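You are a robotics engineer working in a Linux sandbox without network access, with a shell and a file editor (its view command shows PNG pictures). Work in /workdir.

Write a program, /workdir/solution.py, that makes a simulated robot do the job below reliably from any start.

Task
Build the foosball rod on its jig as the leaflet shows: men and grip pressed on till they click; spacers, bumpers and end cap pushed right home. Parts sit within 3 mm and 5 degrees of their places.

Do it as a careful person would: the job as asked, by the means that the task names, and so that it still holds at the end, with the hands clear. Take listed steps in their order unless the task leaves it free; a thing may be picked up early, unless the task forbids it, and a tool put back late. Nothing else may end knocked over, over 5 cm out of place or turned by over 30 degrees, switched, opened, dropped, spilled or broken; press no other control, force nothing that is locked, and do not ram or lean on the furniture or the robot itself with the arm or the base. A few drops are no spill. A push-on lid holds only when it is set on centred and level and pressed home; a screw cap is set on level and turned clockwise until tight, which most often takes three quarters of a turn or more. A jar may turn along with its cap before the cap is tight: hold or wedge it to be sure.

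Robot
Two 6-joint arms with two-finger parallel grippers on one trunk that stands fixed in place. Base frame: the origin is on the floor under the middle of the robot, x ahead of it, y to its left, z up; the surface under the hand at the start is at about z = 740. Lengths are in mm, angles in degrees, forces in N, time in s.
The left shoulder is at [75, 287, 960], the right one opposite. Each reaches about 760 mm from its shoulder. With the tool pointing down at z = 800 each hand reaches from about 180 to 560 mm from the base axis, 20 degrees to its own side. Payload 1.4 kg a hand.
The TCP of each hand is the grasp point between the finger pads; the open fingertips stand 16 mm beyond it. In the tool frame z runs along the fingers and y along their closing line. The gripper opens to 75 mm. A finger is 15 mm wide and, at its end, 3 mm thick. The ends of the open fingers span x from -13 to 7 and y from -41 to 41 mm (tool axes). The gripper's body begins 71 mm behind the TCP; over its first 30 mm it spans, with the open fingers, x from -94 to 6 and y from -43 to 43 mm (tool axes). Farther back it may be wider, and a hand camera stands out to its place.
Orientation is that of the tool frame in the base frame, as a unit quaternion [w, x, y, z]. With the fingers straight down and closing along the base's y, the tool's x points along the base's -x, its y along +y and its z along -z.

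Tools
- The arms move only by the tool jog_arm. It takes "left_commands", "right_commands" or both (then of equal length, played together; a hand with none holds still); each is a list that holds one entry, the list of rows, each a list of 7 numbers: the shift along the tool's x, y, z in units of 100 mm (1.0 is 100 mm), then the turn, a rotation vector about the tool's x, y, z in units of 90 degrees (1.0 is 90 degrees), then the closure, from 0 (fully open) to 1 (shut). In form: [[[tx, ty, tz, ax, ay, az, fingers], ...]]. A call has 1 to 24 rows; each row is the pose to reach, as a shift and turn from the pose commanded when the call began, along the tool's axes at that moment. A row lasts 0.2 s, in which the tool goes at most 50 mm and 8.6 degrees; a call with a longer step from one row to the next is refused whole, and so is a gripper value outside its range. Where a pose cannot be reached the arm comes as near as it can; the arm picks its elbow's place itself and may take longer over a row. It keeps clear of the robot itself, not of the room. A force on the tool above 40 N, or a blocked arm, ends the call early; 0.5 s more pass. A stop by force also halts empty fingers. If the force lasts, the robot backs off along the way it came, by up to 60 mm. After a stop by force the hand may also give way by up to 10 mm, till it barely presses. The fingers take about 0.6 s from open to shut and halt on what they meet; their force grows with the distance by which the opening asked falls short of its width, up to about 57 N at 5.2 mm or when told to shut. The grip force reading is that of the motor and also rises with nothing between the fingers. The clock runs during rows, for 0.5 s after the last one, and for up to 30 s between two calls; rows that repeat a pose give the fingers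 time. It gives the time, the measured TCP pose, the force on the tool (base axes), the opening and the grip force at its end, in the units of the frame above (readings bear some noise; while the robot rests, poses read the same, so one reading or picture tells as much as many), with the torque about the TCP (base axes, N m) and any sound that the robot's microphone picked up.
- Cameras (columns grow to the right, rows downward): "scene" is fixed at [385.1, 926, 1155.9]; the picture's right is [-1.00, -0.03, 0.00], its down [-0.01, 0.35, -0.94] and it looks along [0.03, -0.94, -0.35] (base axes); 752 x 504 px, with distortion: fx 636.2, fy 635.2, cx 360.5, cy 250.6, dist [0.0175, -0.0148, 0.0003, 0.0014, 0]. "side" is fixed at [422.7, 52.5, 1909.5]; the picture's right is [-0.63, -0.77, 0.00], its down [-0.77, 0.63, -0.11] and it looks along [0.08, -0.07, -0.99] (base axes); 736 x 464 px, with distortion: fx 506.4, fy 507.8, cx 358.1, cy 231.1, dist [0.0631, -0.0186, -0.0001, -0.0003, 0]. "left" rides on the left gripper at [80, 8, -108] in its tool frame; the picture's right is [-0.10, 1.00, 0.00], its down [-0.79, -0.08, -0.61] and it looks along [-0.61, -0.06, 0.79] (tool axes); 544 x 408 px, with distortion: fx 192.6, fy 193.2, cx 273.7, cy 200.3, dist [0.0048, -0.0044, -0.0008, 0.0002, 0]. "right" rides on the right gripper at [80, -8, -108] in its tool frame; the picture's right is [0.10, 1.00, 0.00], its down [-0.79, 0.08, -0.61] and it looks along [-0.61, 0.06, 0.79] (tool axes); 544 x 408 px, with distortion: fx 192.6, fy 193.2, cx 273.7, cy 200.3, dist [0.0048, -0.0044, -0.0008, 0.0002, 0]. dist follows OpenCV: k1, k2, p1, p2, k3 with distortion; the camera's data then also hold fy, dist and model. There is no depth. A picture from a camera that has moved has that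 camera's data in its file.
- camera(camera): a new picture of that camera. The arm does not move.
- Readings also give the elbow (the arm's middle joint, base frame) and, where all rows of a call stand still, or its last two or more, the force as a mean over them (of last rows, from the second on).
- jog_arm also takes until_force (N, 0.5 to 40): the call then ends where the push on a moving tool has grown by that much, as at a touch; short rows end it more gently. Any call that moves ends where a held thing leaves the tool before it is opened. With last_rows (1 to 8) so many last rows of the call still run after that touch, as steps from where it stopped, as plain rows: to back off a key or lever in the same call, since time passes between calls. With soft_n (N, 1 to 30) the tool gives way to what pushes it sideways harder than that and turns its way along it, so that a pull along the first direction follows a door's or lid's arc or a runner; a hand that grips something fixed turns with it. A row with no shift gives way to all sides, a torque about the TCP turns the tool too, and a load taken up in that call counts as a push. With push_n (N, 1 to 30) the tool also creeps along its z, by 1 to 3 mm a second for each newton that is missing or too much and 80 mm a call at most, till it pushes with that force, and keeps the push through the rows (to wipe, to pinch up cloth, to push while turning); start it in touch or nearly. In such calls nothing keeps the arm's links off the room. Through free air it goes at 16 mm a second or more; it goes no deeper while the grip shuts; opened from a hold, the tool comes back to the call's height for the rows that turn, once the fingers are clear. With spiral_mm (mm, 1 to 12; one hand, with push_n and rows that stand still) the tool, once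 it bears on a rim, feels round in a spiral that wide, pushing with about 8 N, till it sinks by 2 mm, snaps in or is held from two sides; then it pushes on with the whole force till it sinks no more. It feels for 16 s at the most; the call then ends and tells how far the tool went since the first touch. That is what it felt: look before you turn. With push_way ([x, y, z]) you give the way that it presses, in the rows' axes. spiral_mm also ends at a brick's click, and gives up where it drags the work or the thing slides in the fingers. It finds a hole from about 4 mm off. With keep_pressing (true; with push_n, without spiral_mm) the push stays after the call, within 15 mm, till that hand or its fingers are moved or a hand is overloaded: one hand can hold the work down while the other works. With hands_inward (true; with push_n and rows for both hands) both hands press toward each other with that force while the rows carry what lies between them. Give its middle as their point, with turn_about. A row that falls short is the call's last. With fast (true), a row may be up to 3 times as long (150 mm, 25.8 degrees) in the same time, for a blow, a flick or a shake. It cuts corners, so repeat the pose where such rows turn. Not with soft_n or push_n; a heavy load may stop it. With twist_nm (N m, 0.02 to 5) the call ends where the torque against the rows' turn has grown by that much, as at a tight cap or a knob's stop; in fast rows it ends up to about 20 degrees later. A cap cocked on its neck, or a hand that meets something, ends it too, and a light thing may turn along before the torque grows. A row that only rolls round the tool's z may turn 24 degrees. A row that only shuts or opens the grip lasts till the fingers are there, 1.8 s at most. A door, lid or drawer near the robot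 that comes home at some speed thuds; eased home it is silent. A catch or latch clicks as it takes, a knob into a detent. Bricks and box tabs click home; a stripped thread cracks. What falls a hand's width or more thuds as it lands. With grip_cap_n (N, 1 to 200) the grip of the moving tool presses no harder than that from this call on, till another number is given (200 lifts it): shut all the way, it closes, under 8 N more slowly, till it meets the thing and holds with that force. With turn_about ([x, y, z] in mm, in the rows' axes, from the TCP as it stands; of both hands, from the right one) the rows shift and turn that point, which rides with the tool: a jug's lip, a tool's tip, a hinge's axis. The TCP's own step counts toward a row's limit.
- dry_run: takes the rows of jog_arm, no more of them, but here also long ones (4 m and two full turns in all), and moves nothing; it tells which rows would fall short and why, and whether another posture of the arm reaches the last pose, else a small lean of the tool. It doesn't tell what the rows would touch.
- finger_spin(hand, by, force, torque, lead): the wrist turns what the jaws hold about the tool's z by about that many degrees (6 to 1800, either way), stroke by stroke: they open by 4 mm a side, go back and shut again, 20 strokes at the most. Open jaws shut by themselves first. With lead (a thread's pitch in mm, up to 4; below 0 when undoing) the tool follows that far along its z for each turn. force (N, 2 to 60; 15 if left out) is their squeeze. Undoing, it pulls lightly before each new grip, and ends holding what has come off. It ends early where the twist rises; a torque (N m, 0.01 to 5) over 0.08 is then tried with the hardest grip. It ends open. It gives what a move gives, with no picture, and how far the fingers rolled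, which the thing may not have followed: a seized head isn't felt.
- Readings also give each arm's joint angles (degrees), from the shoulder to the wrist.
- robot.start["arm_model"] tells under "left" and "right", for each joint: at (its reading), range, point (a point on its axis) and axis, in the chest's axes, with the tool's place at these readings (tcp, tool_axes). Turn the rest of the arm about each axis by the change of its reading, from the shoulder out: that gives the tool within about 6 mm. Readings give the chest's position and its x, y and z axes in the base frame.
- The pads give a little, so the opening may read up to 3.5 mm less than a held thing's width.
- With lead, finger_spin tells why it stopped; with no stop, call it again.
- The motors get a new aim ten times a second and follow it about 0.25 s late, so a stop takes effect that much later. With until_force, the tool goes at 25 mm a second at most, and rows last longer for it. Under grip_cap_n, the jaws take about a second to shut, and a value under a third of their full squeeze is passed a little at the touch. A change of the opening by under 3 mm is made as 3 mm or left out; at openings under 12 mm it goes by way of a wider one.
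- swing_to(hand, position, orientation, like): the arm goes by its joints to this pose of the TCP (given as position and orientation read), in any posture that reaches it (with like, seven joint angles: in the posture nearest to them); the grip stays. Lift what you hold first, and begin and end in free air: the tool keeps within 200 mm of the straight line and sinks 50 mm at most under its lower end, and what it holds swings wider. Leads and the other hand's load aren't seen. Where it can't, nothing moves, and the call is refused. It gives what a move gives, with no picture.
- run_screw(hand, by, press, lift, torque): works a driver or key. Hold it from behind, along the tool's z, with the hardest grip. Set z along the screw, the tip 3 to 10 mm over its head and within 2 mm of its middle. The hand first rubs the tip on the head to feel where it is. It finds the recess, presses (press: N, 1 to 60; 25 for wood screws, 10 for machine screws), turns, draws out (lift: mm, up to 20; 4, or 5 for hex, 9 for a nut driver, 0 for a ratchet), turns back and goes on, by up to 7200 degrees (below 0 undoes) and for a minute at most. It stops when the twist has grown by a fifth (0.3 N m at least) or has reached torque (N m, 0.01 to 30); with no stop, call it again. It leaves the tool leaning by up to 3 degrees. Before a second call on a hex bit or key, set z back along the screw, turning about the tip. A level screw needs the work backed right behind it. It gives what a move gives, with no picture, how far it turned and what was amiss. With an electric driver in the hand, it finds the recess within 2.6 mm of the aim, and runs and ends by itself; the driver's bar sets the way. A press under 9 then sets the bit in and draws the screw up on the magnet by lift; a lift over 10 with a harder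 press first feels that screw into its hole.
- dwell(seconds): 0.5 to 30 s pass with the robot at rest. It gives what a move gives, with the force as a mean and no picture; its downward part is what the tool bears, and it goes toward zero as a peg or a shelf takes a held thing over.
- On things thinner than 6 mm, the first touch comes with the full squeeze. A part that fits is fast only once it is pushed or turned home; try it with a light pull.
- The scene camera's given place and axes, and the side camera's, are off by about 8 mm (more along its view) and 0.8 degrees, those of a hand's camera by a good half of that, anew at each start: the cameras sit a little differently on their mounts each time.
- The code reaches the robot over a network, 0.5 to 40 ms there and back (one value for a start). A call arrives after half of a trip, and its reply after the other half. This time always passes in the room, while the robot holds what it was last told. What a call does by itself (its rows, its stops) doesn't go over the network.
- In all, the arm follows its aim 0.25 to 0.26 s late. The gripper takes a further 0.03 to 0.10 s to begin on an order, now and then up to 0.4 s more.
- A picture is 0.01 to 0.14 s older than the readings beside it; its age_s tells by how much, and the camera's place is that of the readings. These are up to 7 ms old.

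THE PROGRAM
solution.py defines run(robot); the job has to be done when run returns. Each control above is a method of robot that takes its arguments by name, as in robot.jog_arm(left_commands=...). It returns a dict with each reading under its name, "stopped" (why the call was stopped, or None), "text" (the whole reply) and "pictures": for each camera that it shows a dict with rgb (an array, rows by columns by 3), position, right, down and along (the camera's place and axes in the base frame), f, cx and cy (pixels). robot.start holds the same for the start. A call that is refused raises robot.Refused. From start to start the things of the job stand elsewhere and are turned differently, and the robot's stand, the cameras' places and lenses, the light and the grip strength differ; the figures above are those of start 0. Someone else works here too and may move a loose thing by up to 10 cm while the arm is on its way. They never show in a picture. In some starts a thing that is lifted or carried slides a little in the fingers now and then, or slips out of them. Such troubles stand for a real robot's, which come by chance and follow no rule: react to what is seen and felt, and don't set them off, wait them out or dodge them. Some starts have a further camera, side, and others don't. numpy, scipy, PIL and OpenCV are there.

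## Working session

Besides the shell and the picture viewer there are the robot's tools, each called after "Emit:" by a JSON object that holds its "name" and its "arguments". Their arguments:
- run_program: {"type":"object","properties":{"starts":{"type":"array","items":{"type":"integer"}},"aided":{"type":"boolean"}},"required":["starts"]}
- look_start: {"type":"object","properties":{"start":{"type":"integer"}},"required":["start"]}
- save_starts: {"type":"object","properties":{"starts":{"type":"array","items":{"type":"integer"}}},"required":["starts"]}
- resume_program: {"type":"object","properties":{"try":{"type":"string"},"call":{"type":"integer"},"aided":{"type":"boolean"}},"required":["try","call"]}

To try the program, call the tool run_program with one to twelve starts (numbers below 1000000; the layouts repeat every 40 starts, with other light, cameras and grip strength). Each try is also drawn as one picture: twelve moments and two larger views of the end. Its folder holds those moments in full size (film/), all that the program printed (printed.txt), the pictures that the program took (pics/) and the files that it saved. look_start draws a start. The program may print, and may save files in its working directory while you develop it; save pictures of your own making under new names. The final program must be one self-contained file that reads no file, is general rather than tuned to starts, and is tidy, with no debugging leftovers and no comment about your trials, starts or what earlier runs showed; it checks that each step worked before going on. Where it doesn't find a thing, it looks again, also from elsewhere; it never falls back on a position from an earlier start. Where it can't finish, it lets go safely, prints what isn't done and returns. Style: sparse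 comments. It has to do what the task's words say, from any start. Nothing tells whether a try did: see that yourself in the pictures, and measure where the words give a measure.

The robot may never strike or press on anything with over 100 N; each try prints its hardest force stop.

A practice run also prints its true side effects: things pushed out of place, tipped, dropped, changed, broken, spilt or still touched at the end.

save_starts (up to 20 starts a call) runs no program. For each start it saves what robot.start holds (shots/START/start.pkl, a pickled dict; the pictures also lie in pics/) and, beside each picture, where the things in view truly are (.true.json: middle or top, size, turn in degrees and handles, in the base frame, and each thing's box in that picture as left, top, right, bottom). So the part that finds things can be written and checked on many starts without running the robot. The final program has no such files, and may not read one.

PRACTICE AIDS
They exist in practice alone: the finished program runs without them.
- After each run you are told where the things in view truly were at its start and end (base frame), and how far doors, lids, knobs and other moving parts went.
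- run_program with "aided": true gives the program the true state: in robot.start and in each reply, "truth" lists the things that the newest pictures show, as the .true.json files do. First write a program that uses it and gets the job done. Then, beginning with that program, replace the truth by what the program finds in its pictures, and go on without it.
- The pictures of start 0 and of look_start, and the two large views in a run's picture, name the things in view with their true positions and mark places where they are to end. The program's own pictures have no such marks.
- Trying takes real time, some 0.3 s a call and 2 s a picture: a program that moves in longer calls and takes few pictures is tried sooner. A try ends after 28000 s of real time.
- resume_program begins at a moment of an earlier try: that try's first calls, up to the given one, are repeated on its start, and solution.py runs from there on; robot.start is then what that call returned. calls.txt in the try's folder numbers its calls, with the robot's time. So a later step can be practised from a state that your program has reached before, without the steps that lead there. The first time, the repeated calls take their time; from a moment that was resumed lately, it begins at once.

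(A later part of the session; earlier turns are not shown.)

```bash
cd /workdir; ls; wc -l src/*.py dev/z_dev.py; cat src/a_base.py src/b_vision.py
```

```text
build.py
crop.py
dev
mont.py
pics
runs
shots
solution.py
src
src_old1
start0
v
  152 src/a_base.py
  278 src/b_vision.py
   91 src/c_shapes.py
  204 src/d_arm.py
  162 src/e_plan.py
  202 src/f_find.py
  190 src/g_job.py
  425 src/h_steps.py
   64 dev/z_dev.py
 1768 total
"""Builds the foosball rod on its jig with two soft arms, guided by edge fits of known shapes."""
import itertools

import cv2
import numpy as np
from scipy import ndimage
from scipy.optimize import linear_sum_assignment
from scipy.spatial import ConvexHull
from scipy.spatial.transform import Rotation

EX, EY, EZ = np.eye(3)
ORIGIN = np.zeros(3)
SIDE = {"left": 1, "right": -1}
norm = np.linalg.norm


class Trouble(Exception):
    """A step did not go as it should."""


# ---------------------------------------------------------------- poses (mm, degrees; also in stacks)

def turn(vector):
    vector = np.radians(np.asarray(vector, float))
    return Rotation.from_rotvec(vector.reshape(-1, 3)).as_matrix().reshape(vector.shape + (3,))


def rotvec(R):
    return np.degrees(Rotation.from_matrix(R[..., :3, :3].reshape(-1, 3, 3)).as_rotvec()).reshape(R.shape[:-2] + (3,))


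def pose(p=ORIGIN, R=np.eye(3)):
    p = np.asarray(p, float)
    M = np.zeros(np.broadcast_shapes(p.shape[:-1], R.shape[:-2]) + (4, 4))
    M[..., :3, :3], M[..., :3, 3], M[..., 3, 3] = R[..., :3, :3], p, 1
    return M


def spin(axis, angle):
    return pose(R=turn(np.multiply.outer(angle, axis)))


def rx(angle):
    return spin(EX, angle)


def ry(angle):
    return spin(EY, angle)


def rz(angle):
    return spin(EZ, angle)


def place(M):
    return M[..., :3, 3]


def inv(M):
    R = np.swapaxes(M[..., :3, :3], -1, -2)
    return pose(-(R @ M[..., :3, 3:])[..., 0], R)


def carry(M, points):
    points = np.asarray(points, float)
    return points @ np.swapaxes(M[..., :3, :3], -1, -2) + (place(M) if points.ndim == 1 else place(M)[..., None, :])


def shifted(M, d):
    return pose(place(M) + d, M)


def twist(x, centre):
    """The motion that shifts by x[:3] and turns by x[3:] about centre."""
    R = turn(x[..., 3:6])
    return pose(centre + x[..., :3] - R @ centre, R)


def gap(A, B):
    """Shift and turn, in world axes, that take pose B to pose A."""
    return np.concatenate([place(A) - place(B), rotvec(A @ inv(B))], -1)


def nudged(M, x):
    x = np.asarray(x, float)
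    return pose(place(M) + x[..., :3], turn(x[..., 3:]) @ M[..., :3, :3])


def unit(v):
    return v / np.maximum(norm(v, axis=-1, keepdims=True), 1e-9)


def angle(x, y):
    return np.degrees(np.arctan2(y, x))


def wrap(a):
    return (a + 180) % 360 - 180


def cos(a):
    return np.cos(np.radians(a))


def sin(a):
    return np.sin(np.radians(a))


def spread(shift, tilt, axes=np.eye(3)):
    """Covariance of a twist from its standard deviations along the given axes."""
    A = np.kron(np.eye(2), axes[:3, :3])
    return A @ np.diag(np.r_[np.broadcast_to(shift, 3), np.broadcast_to(tilt, 3)] ** 2) @ A.T


def grid(*axes):
    return np.array(list(itertools.product(*axes)), float)


DOWN = ry(180)

# ---------------------------------------------------------------- arm kinematics

LIMITS = np.array([[-140, 140], [-80, 112], [20, 170], [-86, 86], [6, 174], [-116, 116]])


def links(q, s):
    """Frames of the six joints and of the tool, in the base frame; s is 1 for the left arm, -1 for the right."""
    q = np.moveaxis(q, -1, 0)
    steps = (pose([60, 300 * s, 960], rz(-s * q[0])), pose([20, 0, 0], ry(q[1])), pose([0, 0, 264], ry(q[2] - 90)),
             pose([245, 0, 60], ry(q[3])), pose([74, 0, 0], rz(s * (q[4] - 90))), pose([35.3, 0, 0], rx(-s * q[5])),
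             pose([131, 0, -44], ry(90)))
    return list(itertools.accumulate(steps, np.matmul))


def joint_axes(frames, s):
    return np.stack([F[..., :3, :3] @ a for F, a in zip(frames, (-s * EZ, EY, EY, EY, s * EZ, -s * EX))], -2)


def joints(M, s):
    """Joint angles, elbow up, for a tool pose, and the mm of reach to spare."""
    wx, wy, wz = np.moveaxis(carry(M, [-44, 0, -166.3]) - [60, 300 * s, 960], -1, 0)
    yaw = angle(wx, wy)
    R = rz(-yaw) @ M
    pitch, swing = angle(R[..., 0, 2], -R[..., 2, 2]), np.degrees(np.arcsin(np.clip(R[..., 1, 2], -1, 1)))
    x, z = np.hypot(wx, wy) - 20 - 74 * cos(pitch), wz + 74 * sin(pitch)
    d, fore = np.hypot(x, z), np.hypot(245, 60)
    bend = np.degrees(np.arccos(np.clip((d * d - 264 ** 2 - fore ** 2) / (2 * 264 * fore), -1, 1)))
    shoulder = angle(z, x) - angle(264 + fore * cos(bend), fore * sin(bend))
    elbow = bend + angle(245, 60)
    R = rz(-swing) @ ry(-pitch) @ R
    return np.stack([-s * yaw, shoulder, elbow, wrap(pitch - shoulder - elbow + 90), 90 + s * swing,
                     -s * angle(R[..., 1, 1], R[..., 2, 1])], -1), 264 + fore - d


# ---------------------------------------------------------------- shapes and their edges

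TABLE, WOOD, RED, WHITE, BLACK, STEEL, FINGER = range(7)


def box(x0, x1, y0, y1, z0, z1):
    return grid((x0, x1), (y0, y1), (z0, z1))


def circle(r, z, n=24):
    a = np.arange(n) * 360 / n
    return np.c_[r * cos(a), r * sin(a), np.full(n, float(z))]


def cylinder(r, z0, z1, n=24):
    return np.r_[circle(r, z0, n), circle(r, z1, n)]


class Shape:
    """Convex parts as (corners, material) and flat marks as (corners, normal, material)."""

    def __init__(self, parts, marks=(), step=1.5):
        corners, edges, self.planes = [], [], []
        count = 0
        for points, _ in parts:
            hull = ConvexHull(points)
            n = hull.equations[:, :3]
            self.planes.append(hull.equations[np.unique(np.round(hull.equations, 3) + 0.0, axis=0, return_index=True)[1]])
            for i, (simplex, others) in enumerate(zip(hull.simplices, hull.neighbors)):
                for k, j in enumerate(others):
                    if j > i and n[i] @ n[j] < 0.9995:
                        edges.append((*(np.delete(simplex, k) + count), *n[i], *n[j], -1))
            corners.append(points)
            count += len(points)
        for points, normal, material in marks:
            edges += [(count + i, count + (i + 1) % len(points), *normal, *normal, material) for i in range(len(points))]
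            corners.append(points)
            count += len(points)
        self.parts, self.material = zip(*parts)
        self.corners = np.vstack(corners)
        self.middles = np.array([(p.min(0) + p.max(0)) / 2 for p in self.parts])
        self.radii = np.array([norm(p - c, axis=1).max() for p, c in zip(self.parts, self.middles)])
        self.hull = self.corners[ConvexHull(self.corners).vertices]
        edges = np.array(edges)
        a, b = self.corners[edges[:, :2].T.astype(int)]
        pieces = np.ceil(norm(b - a, axis=1) / step).astype(int)
        which = np.repeat(np.arange(len(edges)), pieces)
        share = np.concatenate([(np.arange(k) + 0.5) / k for k in pieces])[:, None]
        self.points, self.tangents = a[which] + share * (b - a)[which], unit(b - a)[which]
        self.lengths = (norm(b - a, axis=1) / pieces)[which]
        self.n1, self.n2, self.mark = edges[which, 2:5], edges[which, 5:8], edges[which, 8].astype(int)
        self.smooth = ((self.n1 * self.n2).sum(1) > 0.86) & (self.mark < 0)
        self.lot = np.arange(len(which)) * 0.618034 % 1


def cast(bodies, eye, rays):
    """Distance, material and normal of the first hit of each unit ray on (shape, pose) bodies."""
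    best, material, normal = np.full(len(rays), np.inf), np.zeros(len(rays), int), np.tile(EZ, (len(rays), 1))
    for shape, M in bodies:
        start, local = (eye - place(M)) @ M[:3, :3], rays @ M[:3, :3]
        to = shape.middles - start
        near = (to ** 2).sum(1) - np.maximum(local @ to.T, 0) ** 2 < shape.radii ** 2
        for k in np.flatnonzero(near.any(0)):
            i, planes = np.flatnonzero(near[:, k]), shape.planes[k]
            slope = local[i] @ planes[:, :3].T + 1e-12
            t = -(planes[:, :3] @ start + planes[:, 3]) / slope
            entries = np.where(slope < 0, t, -np.inf)
            entry = entries.max(1)
            hit = (entry > 0) & (entry < np.where(slope > 0, t, np.inf).min(1)) & (entry < best[i])
            i = i[hit]
            best[i], material[i], normal[i] = entry[hit], shape.material[k], planes[entries[hit].argmax(1), :3] @ M[:3, :3].T
    return best, material, normal


class View:
    """A picture with its lens, the camera's pose, the bodies in its way and the channels in which edges are sought."""

    def __init__(self, picture):
        self.rgb = picture["rgb"]
        self.f = np.array([picture["f"], picture.get("fy", picture["f"])])
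        self.c = np.array([picture["cx"], picture["cy"]])
        self.dist = np.asarray(picture.get("dist", np.zeros(5)), float)
        u, _, v = np.linalg.svd(np.array([picture["right"], picture["down"], picture["along"]]).T)
        self.pose = pose(picture["position"], u @ v)
        self.size = np.array(self.rgb.shape[1::-1])
        self.hand = []
        r, g, b = np.moveaxis(cv2.GaussianBlur(self.rgb.astype(np.float32), (0, 0), 0.6), 2, 0)
        self.light = (r + g + b) / 3
        level = np.percentile(self.light, 70)
        self.bright = np.log(self.light + 0.6 * level)
        self.red = (r - 1.6 * g + 0.6 * b) / (r + 0.15 * level)
        self.warm = (r - b) / (self.light + 0.4 * level)
        self.blue = np.log(b + 0.6 * level)

    @property
    def eye(self):
        return place(self.pose)

    def project(self, points):
        p = (points - self.eye) @ self.pose[:3, :3]
        z = np.maximum(p[..., 2], 1e-3)
        x, y = np.clip(p[..., 0] / z, -2.5, 2.5), np.clip(p[..., 1] / z, -2.5, 2.5)
        k1, k2, p1, p2, k3 = self.dist
        s = np.minimum(x * x + y * y, 1.1 * ((self.size / self.f / 2) ** 2).sum())
        radial = 1 + s * (k1 + s * (k2 + s * k3))
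        return np.stack([x * radial + 2 * p1 * x * y + p2 * (s + 2 * x * x),
                         y * radial + 2 * p2 * x * y + p1 * (s + 2 * y * y)], -1) * self.f + self.c

    def rays(self, pixels):
        K = np.array([[self.f[0], 0, self.c[0]], [0, self.f[1], self.c[1]], [0, 0, 1]])
        xy = cv2.undistortPoints(np.asarray(pixels, float).reshape(-1, 1, 2), K, self.dist)[:, 0]
        return unit(np.c_[xy, np.ones(len(xy))]) @ self.pose[:3, :3].T

    def on_plane(self, pixels, z):
        d = self.rays(pixels)
        return self.eye + d * ((z - self.eye[2]) / np.minimum(d[:, 2], -1e-3))[:, None]

    def inside(self, pixels, margin=2):
        return ((pixels > margin) & (pixels < self.size - 1 - margin)).all(-1)

    def sample(self, channel, pixels):
        count = pixels.size // 2
        rows = np.resize(pixels.astype(np.float32), (count // 1024 + 1, 1024, 2))
        values = cv2.remap(channel, rows, None, cv2.INTER_LINEAR, borderMode=cv2.BORDER_REPLICATE)
        return values.ravel()[:count].reshape(pixels.shape[:-1])

    def outline(self, bodies):
        """The pixels that the bodies cover."""
        mask = np.zeros(self.rgb.shape[:2], np.uint8)
        for shape, M in bodies:
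            for part in shape.parts:
                points = carry(M, part)
                if ((points - self.eye) @ self.pose[:3, 2]).min() > 1:
                    cv2.fillConvexPoly(mask, cv2.convexHull(np.round(self.project(points) * 8).astype(np.int32)), 1, shift=3)
        return mask


class Edges:
    """The visible edge points of some bodies, with the material on either side of each."""

    def __init__(self, view, bodies, others=(), spacing=2.5, most=900):
        eye, found = view.eye, []
        for shape, M in bodies:
            to_eye = carry(inv(M), eye) - shape.points
            a, b = (shape.n1 * to_eye).sum(1) > 0, (shape.n2 * to_eye).sum(1) > 0
            i = np.flatnonzero(np.where(shape.smooth, a != b, a | b))
            p = carry(M, shape.points[i])
            uv = view.project(p)
            along = view.project(p + 0.2 * shape.tangents[i] @ M[:3, :3].T) - uv
            size = norm(along, axis=1) * 5 * shape.lengths[i]
            keep = view.inside(uv) & ((p - eye) @ view.pose[:3, 2] > 15)
            found.append(np.c_[p, uv, unit(along), shape.lot[i] / (size + 1e-9), shape.mark[i]][keep])
        found = np.vstack(found)
        found = found[found[:, 7] < 1 / spacing]
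        found = found[np.argsort(found[:, 7])[:most * 4]]
        everything = [*bodies, *others, *view.hand]
        depth = norm(found[:, :3] - eye, axis=1)
        found = found[cast(everything, eye, unit(found[:, :3] - eye))[0] > depth - 0.35][:int(most * 1.5)]
        uv, across, mark = found[:, 3:5], found[:, [6, 5]] * [1, -1], found[:, 8].astype(int)
        sides, keep = np.zeros((len(found), 2), int), np.zeros(len(found), bool)
        if len(found):
            (t0, m0, n0), (t1, m1, n1) = (cast(everything, eye, view.rays(uv + s * across)) for s in (-0.8, 0.8))
            jump = np.abs(np.minimum(t0, 1e4) - np.minimum(t1, 1e4)) > 0.06 * norm(found[:, :3] - eye, axis=1)
            # Marks run anticlockwise round their normal, which tells the side they lie on.
            sides = np.c_[m0, np.where(mark >= 0, mark, m1)]
            keep = (m0 != m1) | ((n0 * n1).sum(1) < 0.85) | jump | (mark >= 0)
            keep &= ~np.isin(sides, (BLACK, FINGER)).all(1)
        keep &= np.cumsum(keep) <= most
        self.view, self.points, self.uv, self.across, self.sides = view, found[keep, :3], uv[keep], across[keep], sides[keep]

    def slopes(self, centre):
        """Pixels that each point moves across its edge per unit of twist about centre."""
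        view = self.view
        p = carry(inv(view.pose), self.points)
        n = self.across * view.f
        g = np.c_[n, -(n * p[:, :2]).sum(1) / p[:, 2]] / p[:, 2:] @ view.pose[:3, :3].T
        return np.c_[g, np.radians(np.cross(self.points - centre, g))]

    def strengths(self, offsets):
        """How much like its edge the picture is at each of the half-pixel offsets across it."""
        view = self.view
        t = np.r_[offsets[0] - 0.5, offsets, offsets[-1] + 0.5]
        pixels = self.uv[:, None] + t[:, None] * self.across[:, None]
        along = self.across[:, None, ::-1] * [1, -1]

        def rise(channel, rows):
            v = sum(view.sample(channel, pixels[rows] + k * along[rows]) for k in (-1, 0, 1)) / 3
            return v[:, 2:] - v[:, :-2]

        out = np.zeros((len(pixels), len(offsets)), np.float32)
        open_rows = np.ones(len(pixels), bool)
        for materials, channel, sign, scale in (((BLACK, FINGER), view.bright, -1, 0.07), ((WHITE,), view.blue, 1, 0.1),
                                                ((RED,), view.red, 1, 0.05), ((STEEL,), view.warm, -1, 0.06)):
            side = np.isin(self.sides, materials).astype(int) @ [-1, 1]
            rows = open_rows & (side != 0)
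            if rows.any():
                out[rows] = np.maximum(rise(channel, rows) * sign * side[rows, None], 0) / scale
            open_rows &= ~rows
        if open_rows.any():
            out[open_rows] = np.abs(rise(view.bright, open_rows)) / 0.035
        return out * view.inside(pixels[:, 1:-1], 0)


def peaks(edges, reach=4):
    """Offsets and weights of the edge-like peaks across each point, of no weight where there is none."""
    t = np.arange(-reach - 0.5, reach + 1, 0.5)
    s = np.vstack([e.strengths(t) for e in edges])
    a, b, c = s[:, :-2], s[:, 1:-1], s[:, 2:]
    top = (b > a) & (b >= c) & (b > 0.2)
    return t[1:-1] + 0.25 * (a - c) / np.minimum(a - 2 * b + c, -1e-6) * top, top * b ** 2 / (1 + b ** 1.5)


def search(edges, J, cov, rng):
    """The twist within the prior that lays most edge points on edges, by narrowing random trials."""
    some = rng.permutation(len(J))[:400]
    root = np.linalg.cholesky(cov + 1e-8 * np.eye(6))
    J = (J[some] @ root).astype(np.float32)
    wide = np.percentile(norm(J, axis=1), 80)
    if wide < 0.7:
        return np.zeros(6)
    reach = min(np.ceil(3 * wide) + 2, 70)
    t = np.arange(-reach, reach + 0.5, 0.5)
    s = np.vstack([e.strengths(t) for e in edges])[some] ** 2
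    s = s / (1 + s)
    s = s - ndimage.uniform_filter1d(s, 31, axis=1, mode="nearest") * 0.7
    rows = np.arange(len(s)) * len(t)
    trials, scale = rng.standard_normal((4000, 6)) * 1.2, 1.0
    for _ in range(9):
        scale *= 0.6
        blur = max(1.0, wide * scale * 0.6)
        smooth = ndimage.gaussian_filter1d(s, blur, axis=1, mode="constant").ravel() * blur ** 0.5
        at = np.clip((trials.astype(np.float32) @ J.T - t[0]) * 2 + 0.5, 0, len(t) - 1).astype(np.int32)
        best = trials[np.argsort(0.4 * (trials ** 2).sum(1) - smooth[at + rows].sum(1))[:40]]
        if wide * scale < 0.3:
            break
        a, b, c = best[rng.integers(40, size=(3, 1200))]
        trials = np.r_[best, a + (b - c) * 0.5 + rng.standard_normal((1200, 6)) * scale * 0.3]
    return root @ best[0]


class Fit:
    """Moves bodies as one, within a prior on their twist about centre, till their edges match the views."""

    def __init__(self, views, bodies, centre, cov, others=(), riders=(), most=900, seek=True):
        rng = np.random.default_rng(0)
        prior = np.linalg.inv(cov + 1e-8 * np.eye(6))
        x, info, left = np.zeros(6), prior, cov
        for stage in range(0 if seek else 2, 4):
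            M = twist(x, centre)
            edges = [Edges(view, [(s, M @ P) for s, P in bodies], [*others, *((s, M @ P) for s, P in riders)], most=most)
                     for view in views]
            J = np.vstack([e.slopes(centre + x[:3]) for e in edges])
            self.count, self.score = len(J), 0.0
            if self.count < 12:
                break
            if stage < 2:
                x = x + search(edges, J, left, rng)
                left = np.linalg.inv(prior + J.T @ J / len(J) / 2.5 ** 2)
                continue
            offsets, weights = peaks(edges)
            d = np.zeros(6)
            for sigma in (1.5, 1.2, 0.9, 0.7) if stage == 2 else (0.8, 0.6, 0.6):
                w = weights * np.exp(-0.5 * ((offsets - (J @ d)[:, None]) / sigma) ** 2)
                aim, w = (w * offsets).sum(1) / (w.sum(1) + 1e-9), w.sum(1) / (w.sum(1) + 0.35)
                # Neighbouring points err together, so many of them count for few.
                k = w / (0.8 ** 2 + 0.002 * len(w))
                info = prior + J.T @ (J * k[:, None])
                d = np.linalg.solve(info, J.T @ (k * aim) - prior @ x)
            x, self.score = x + d, w.mean()
        self.x, self.move, self.cov = x, twist(x, centre), np.linalg.inv(info)
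        self.surprise = float(np.sqrt(x @ prior @ x))


def best_fit(views, bodies, centre, cov, others=(), most=500):
    """The better of a fit close to where the bodies are thought to be and one after a search."""
    return max((Fit(views, bodies, centre, cov * share, others, most=most) for share in (0.25, 1)), key=lambda fit: fit.score)
```

```bash
cd /workdir; cat src/c_shapes.py src/d_arm.py
```

```text
# ---------------------------------------------------------------- the things, in the jig's frame
# Its origin is on the table under the middle nest; x points to the men's heads and y along the rod.

NESTS = np.arange(-240.0, 241, 120)
AXIS = 47.4
ROD_END = 465.0
ROD_REST = pose([84, 0, 30])
HOMES = {"spacer": 260, "bumper": 275, "cap": 455, "grip": 441.5}
CRADLES = {"spacer": (-185, 365, 28.6), "bumper": (-185, 420, 29), "cap": (-121, 395, 28.2), "grip": (-121, 395, 30.6)}


def jig_shape():
    parts = [box(-85.1, 49.1, -279.8, 279.8, 0, 11.1), box(74.3, 93.7, -288, 288, 0, 4)]
    screws = [(x, y, 11.4) for x in (-70.4, 34.4) for y in (-180, 180)]
    for y in NESTS:
        nest = [box(-21.2, 19.1, -14.9, 14.9, 11, 33.4), box(-72, -60.3, -10.9, 10.9, 11, 40.2),
                box(-24.1, -21.2, -19, 19, 11, 36.5), box(19.1, 21.9, -19, 19, 11, 36.5)]
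        nest += [box(*x, s * 16.2, s * 19, 11, 36.5) for x in ((-21.2, -12.7), (12.1, 19.1)) for s in (-1, 1)]
        parts += [p + [0, y, 0] for p in nest]
    for s in (-1, 1):
        parts.append(box(-197.3, -110.6, s * 350.3, s * 439.8, 0, 3.3))
        screws += [(-155.4, s * y, 3.6) for y in (365, 425)]
        for t in (-1, 1):
            parts += [box(84 + t * 7.7, 84 + t * 19.4, s * 288, s * 312, 0, 30.4),
                      box(-185 + t * 8, -185 + t * 10.5, s * 356.5, s * 373.5, 3.3, 17.6),
                      box(-185 + t * 8, -185 + t * 10.5, s * 406.3, s * 433.7, 3.3, 17.6),
                      box(-121 + t * 7, -121 + t * 9.5, 379, 411, 3.3, 17.6) if s > 0 else
                      box(-121 + t * 7.5, -121 + t * 10, -438.5, -351, 3.3, 16.3)]
    return Shape([(p, WOOD) for p in parts], [(circle(3.3, 0, 12) + at, EZ, STEEL) for at in screws])


def rod_shape():
    parts = [(carry(rx(-90), cylinder(7.95, y, y + 155)), STEEL) for y in np.arange(-ROD_END, ROD_END, 155)]
    pin = np.r_[cylinder(2, -10.5, 10.5, 12), cylinder(0.8, -12.5, 12.5, 12)]
    return Shape(parts + [(pin + [0, y, 0], BLACK) for y in NESTS])


def shell_shape(striped):
    """Half a man, lying as it is fitted, with its origin where the rod's axis will pass."""
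    arc = [(8.27 * cos(a), -8.27 * sin(a)) for a in (0, 30, 60, 90)]
    sections = []
    for s, end in ((-1, -20.05), (1, 18.2)):
        sections.append([(end, 0), (s * 8.27, 0), (s * 8.27, -14), (end, -14)])
        sections += [[(s * x0, z0), (s * x1, z1), (s * x1, -14), (s * x0, -14)] for (x0, z0), (x1, z1) in zip(arc, arc[1:])]
    parts = [np.array([(x, y, z) for x, z in section for y in (-15.07, 15.07)]) for section in sections]
    head = np.vstack([circle(cos(e), -sin(e), 20) for e in (0, 22, 45, 67)] + [-EZ])
    parts += [np.r_[grid([-20.05], (-11.8, 11.8), (-8.8, 0)), grid([-55.6], (-7.4, 7.4), (-5.5, 0))],
              box(-75.8, -55.6, -10.8, 10.8, -6.3, 0), box(18.2, 24, -5.1, 5.1, -4.6, 0), head * [10.7, 10.7, 8.5] + [29.9, 0, 0]]
    marks = [(circle(2.5, -8, 12), EZ, BLACK), (circle(2.5, -14, 12)[::-1], -EZ, BLACK)]
    if striped:
        marks += [(grid(x, (-13.9, 13.9), [-14])[[0, 1, 3, 2]], -EZ, WHITE) for x in ((-15.2, -7.6), (6.75, 14.4))]
    M = rx(180 * striped)
    return Shape([(carry(M, p), RED) for p in parts], [(carry(M, p), carry(M, n), m) for p, n, m in marks])


def tube_shape(radius, half, material, bore=0, chamfer=0.0, squash=1.0):
    """A ring or sleeve about its z axis, squashed along its y."""
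    outer = np.r_[cylinder(radius, chamfer - half, half - chamfer), cylinder(radius - chamfer, -half, half)].reshape(4, 24, 3)
    inner = cylinder(bore, -half, half).reshape(2, 24, 3)
    parts = [np.r_[outer[:, np.arange(k, k + 3) % 24].reshape(-1, 3), inner[:, [k, (k + 2) % 24]].reshape(-1, 3)]
             for k in range(0, 24, 2)] if bore else [outer.reshape(-1, 3)]
    shape = Shape([(p * [1, squash, 1], material) for p in parts])
    shape.radius, shape.half, shape.bore = radius, half, bore
    return shape


JIG, ROD = jig_shape(), rod_shape()
TUBES = {"spacer": (13.5, 5, WHITE, 8.5), "bumper": (13.6, 10, BLACK, 8.3, 1.2),
         "cap": (12.4, 13, BLACK, 0, 1.0), "grip": (16.1, 57, BLACK, 0, 0.5)}
SHAPES = {"rod": ROD, "plain": shell_shape(False), "striped": shell_shape(True), **{k: tube_shape(*v) for k, v in TUBES.items()}}

# Sections of a finger in the tool's frame: z, x of its back edge, thickness.
SECTIONS = np.array([[16, -6.2, 1.7], [-13, -27.2, 7], [-48, -48, 21.6]])


def finger_shape(s):
    cuts = [np.array([(7, 0.2, z), (x, 0.2, z), (7, t, z), (x, t if z > 0 else t / 2, z)]) * [1, s, 1] for z, x, t in SECTIONS]
    return Shape([(np.r_[a, b], FINGER) for a, b in zip(cuts, cuts[1:])])


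FINGERS = {s: finger_shape(s) for s in (-1, 1)}
SLIDER = Shape([(box(-70, 7, -14, 14, -75, -48), FINGER)])
PALM = Shape([(box(-94, 7, -43, 43, -101, -65), FINGER)])


def hand_bodies(M, width):
    """The two fingers, then the rest of the gripper."""
    return ([(FINGERS[s], M @ pose([0, s * width / 2, 0])) for s in (-1, 1)]
            + [(SLIDER, M @ pose([0, s * (width / 2 + 13.5), 0])) for s in (-1, 1)] + [(PALM, M)])


# ---------------------------------------------------------------- one arm

# Base shift and tilt, joint offsets, joint sag, tool error, and the error that is left at this posture.
ARM_ERRORS = np.r_[25, 25, 15, 0.7, 0.7, 1.5, 1, 1, 1, 3, 3, 3, 0, 0.2, 0.3, 0.6, 0.3, 0.3,
                   1.2, 1.2, 1.2, 0.5, 0.5, 0.5, 0.9, 0.9, 0.9, 0.15, 0.15, 0.15]
STIFFNESS = np.array([80, 80, 80, 10, 10, 10])  # N m a radian
LAG = np.array([0.1, 0.38, 0.06, 0.06, 0.2, 0.1])  # degrees that friction holds each joint back


def between(A, B, count):
    """Poses on the straight way from A to B, without A."""
    return nudged(A, np.outer(np.arange(1, count + 1) / count, gap(B, A)))


class Arm:
    """Moves a hand in the jig's frame, through a model of its readings' errors that pictures keep up to date."""

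    def __init__(self, robot, name):
        self.robot, self.name, self.s = robot, name, SIDE[name]
        self.base, self.errors, self.cov = np.eye(4), np.zeros(30), np.diag(ARM_ERRORS ** 2)
        self.read(robot.start)
        self.aim, self.seen_at = self.reading, self.q
        self.opening, self.load = self.width, 0.0
        self.held = self.taken = self.in_hand = None
        self.stay()
        self.told_mount = inv(self.reading) @ View(robot.start["pictures"][name]).pose
        self.mount, self.mount_cov = self.told_mount, spread(4, 0.45)

    def read(self, reply):
        w, *xyz = reply[self.name + "_orientation"]
        self.reading = pose(reply[self.name + "_position"], Rotation.from_quat([*xyz, w]).as_matrix())
        self.width = reply[self.name + "_gripper_width"]
        self.force = self.base[:3, :3] @ reply.get(self.name + "_mean force", reply[self.name + "_ft_force"])

    @property
    def q(self):
        return joints(self.reading, self.s)[0]

    @property
    def tool(self):
        return self.model(self.q, self.errors)

    def sag(self, q):
        """The lever of the hand's weight about each joint."""
        frames = links(q, self.s)
        levers = carry(frames[-1], [-40, 0, -90])[..., None, :] - np.stack([place(F) for F in frames[:6]], -2)
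        return (np.cross(EZ, levers) * joint_axes(frames, self.s)).sum(-1) / 150

    def ends(self, x):
        return self.base @ twist(x[..., :6], np.array([60, 300 * self.s, 960])), twist(x[..., 18:24], ORIGIN)

    def model(self, q, x):
        base, tip = self.ends(x)
        return nudged(base @ links(q + x[..., 6:12] + x[..., 12:18] * self.sag(q), self.s)[-1] @ tip, x[..., 24:])

    def solve(self, M):
        """The joint readings at which the tool is truly at M, and the reach to spare."""
        base, tip = self.ends(self.errors)
        q, spare = joints(inv(base) @ nudged(M, -self.errors[24:]) @ inv(tip), self.s)
        q = q - self.errors[6:12]
        return q - self.errors[12:18] * self.sag(q), spare

    def strain(self, M):
        """A cost that grows near the arm's limits and is infinite beyond them."""
        q, spare = self.solve(M)
        room = np.minimum(q - LIMITS[:, 0], LIMITS[:, 1] - q).min(-1)
        return np.where((room > 0) & (spare > 4), 4 / (spare + 1e-3) + 1 / (room + 1), np.inf)

    # -------- sight

    def view(self):
        view = View(self.robot.camera(camera=self.name)["pictures"][self.name])
        self.reading = view.pose @ inv(self.told_mount)
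        return view

    def find_fingers(self, view, width):
        view.pose, bodies = self.mount, hand_bodies(np.eye(4), width)
        fit = Fit([view], bodies[:2], ORIGIN, self.mount_cov, bodies[2:])
        if fit.score > 0.35:
            self.mount, self.mount_cov = inv(fit.move) @ self.mount, fit.cov + spread(0.3, 0.05)

    def pose_view(self, view, q, width):
        tool = self.model(q, self.errors)
        view.pose, view.hand = tool @ self.mount, hand_bodies(tool, width)
        return tool

    def locate(self, view, q, width, landmarks, others):
        """Corrects the model by how the landmarks lie in a picture taken at the joint readings q."""
        keep = np.r_[np.ones(24), np.full(6, 0.9 * np.exp(-norm(q - self.seen_at) / 25))]
        self.errors, self.seen_at = self.errors * keep, q
        self.cov = self.cov * np.outer(keep, keep) + np.diag(ARM_ERRORS ** 2 * (1 - keep ** 2))
        tool = self.pose_view(view, q, width)
        H = gap(tool, self.model(q, self.errors + np.eye(30) * 0.01)).T / 0.01
        S = H @ self.cov @ H.T
        fit = Fit([view], landmarks, place(tool), S * 1.5, riders=others)
        if fit.score > 0.3:
            gain = self.cov @ H.T @ np.linalg.inv(S)
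            for _ in range(3):
                self.errors = self.errors + gain @ gap(self.model(q, self.errors), inv(fit.move) @ tool)
            self.cov = self.cov - gain @ (S - fit.cov / 1.5) @ gain.T
            self.pose_view(view, q, width)
        return fit

    # -------- motion

    def give(self, q, force):
        """How far beyond q the soft joints have to be sent for the tool to press with that force."""
        frames = links(q, self.s)
        levers = place(frames[-1])[..., None, :] - np.stack([place(F) for F in frames[:6]], -2)
        force = np.asarray(force, float) @ self.base[:3, :3]
        return np.degrees((np.cross(levers, force[..., None, :]) * joint_axes(frames, self.s)).sum(-1) / 1000 / STIFFNESS)

    def orders(self, poses, force=ORIGIN):
        """The joint angles to ask for on the way through the poses."""
        q = np.clip(self.solve(np.array(poses))[0], *(LIMITS + [-1, 1]).T)
        leads = []
        for step in np.diff(np.r_[[self.asked], q], axis=0):
            self.heading = np.clip(self.heading + step / 0.15, -1, 1)
            leads.append(self.heading * LAG)
        self.goal, self.asked = poses[-1], q[-1]
        return q + leads + self.give(q, force + EZ * self.load) + self.trim

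    def inch(self, shifts, point=ORIGIN):
        """Changes of the joint angles that shift a point of the tool a little without the shoulder, which sticks most."""
        tip, q = pose(point), self.q
        J = gap(self.model(q + np.eye(6) * 0.01, self.errors) @ tip, self.tool @ tip).T * [[100], [100], [100], [120], [120], [120]]
        return shifts @ np.linalg.solve(J.T @ J + np.diag([0.1, 900, 0.1, 0.1, 0.1, 0.1]), J[:3].T).T

    def way(self, M, step=12):
        """Poses on the straight way from where the hand was last sent to M."""
        d = gap(M, self.goal)
        return [*between(self.goal, M, int(max(norm(d[:3]) / step, norm(d[3:]) / 6)) + 1), M]

    def follow(self, poses, force=ORIGIN, wobble=0, **options):
        return play({self: self.orders(poses, force) + wobble}, **options)

    def slide(self, M, step=12, force=ORIGIN):
        return self.follow(self.way(M, step), force)

    def grip(self, opening, force=200):
        return grip([self], opening, force)

    def stay(self):
        """Takes the place where the hand is as the one where it should be."""
        self.goal, self.asked, self.heading, self.trim = self.tool, self.q, np.zeros(6), np.zeros(6)


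def play(tracks, **options):
    """Plays joint angles, as many for each arm, as rows. Returns the last reply."""
    arms = list(tracks)
    rows, last = [], np.array([arm.aim for arm in arms])
    for aims in np.stack([links(np.array(tracks[arm]), arm.s)[-1] for arm in arms], 1):
        step = gap(aims, last)
        count = int(max(norm(step[:, :3], axis=1).max() / 47, norm(step[:, 3:], axis=1).max() / 8.3)) + 1
        rows += [nudged(last, step * (k + 1) / count) for k in range(count)]
        last = aims
    for i in range(0, len(rows), 24):
        commands = {}
        for k, arm in enumerate(arms):
            steps = inv(arm.aim) @ np.array(rows[i:i + 24])[:, k]
            closure = np.full(len(steps), np.clip(1 - arm.opening / 75, 0, 1))
            commands[arm.name + "_commands"] = [np.c_[place(steps) / 100, rotvec(steps) / 90, closure].tolist()]
        reply = arms[0].robot.jog_arm(**commands, **options)
        for arm, aim in zip(arms, rows[i:i + 24][-1]):
            arm.read(reply)
            arm.aim = aim
            if reply["stopped"]:
                arm.aim = arm.reading
                arm.stay()
        if reply["stopped"]:
            print("  STOP", reply["stopped"][:150])  #D
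            break
    return reply


def grip(arms, opening, force=200):
    for arm in arms:
        arm.opening = opening
    return play({arm: [joints(arm.aim, arm.s)[0]] for arm in arms}, grip_cap_n=force)


def move(goals, step=12, force=ORIGIN):
    """Takes the hands straight to their goals, in step with each other."""
    count = max(len(arm.way(M, step)) for arm, M in goals.items()) - 1
    return play({arm: arm.orders([*between(arm.goal, M, count), M], force) for arm, M in goals.items()})


def settle(goals, within, tries=4, point=ORIGIN):
    """Edges the hands on till that point of each is within so many mm, along each axis, of where its goal has it."""
    if max(norm(gap(M, arm.goal) * [1, 1, 1, 3, 3, 3]) for arm, M in goals.items()) > 5:
        move(goals, 6)
    for arm, M in goals.items():
        q = arm.solve(M)[0]
        arm.goal, arm.asked, arm.trim = M, q, arm.trim + arm.asked - q
    for k in range(tries + 1):
        misses = np.array([carry(M, point) - carry(arm.tool, point) for arm, M in goals.items()])
        if k == tries or norm(misses / within, axis=1).max() < 1:
            print("    settle", k, misses.round(1).tolist())  #D
            return
        for arm, miss in zip(goals, misses):
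            arm.trim = arm.trim + arm.inch(np.clip(miss, -5, 5) * (0.8 if k == 0 else 0.6), point)
        play({arm: arm.orders([M]) for arm, M in goals.items()})
```

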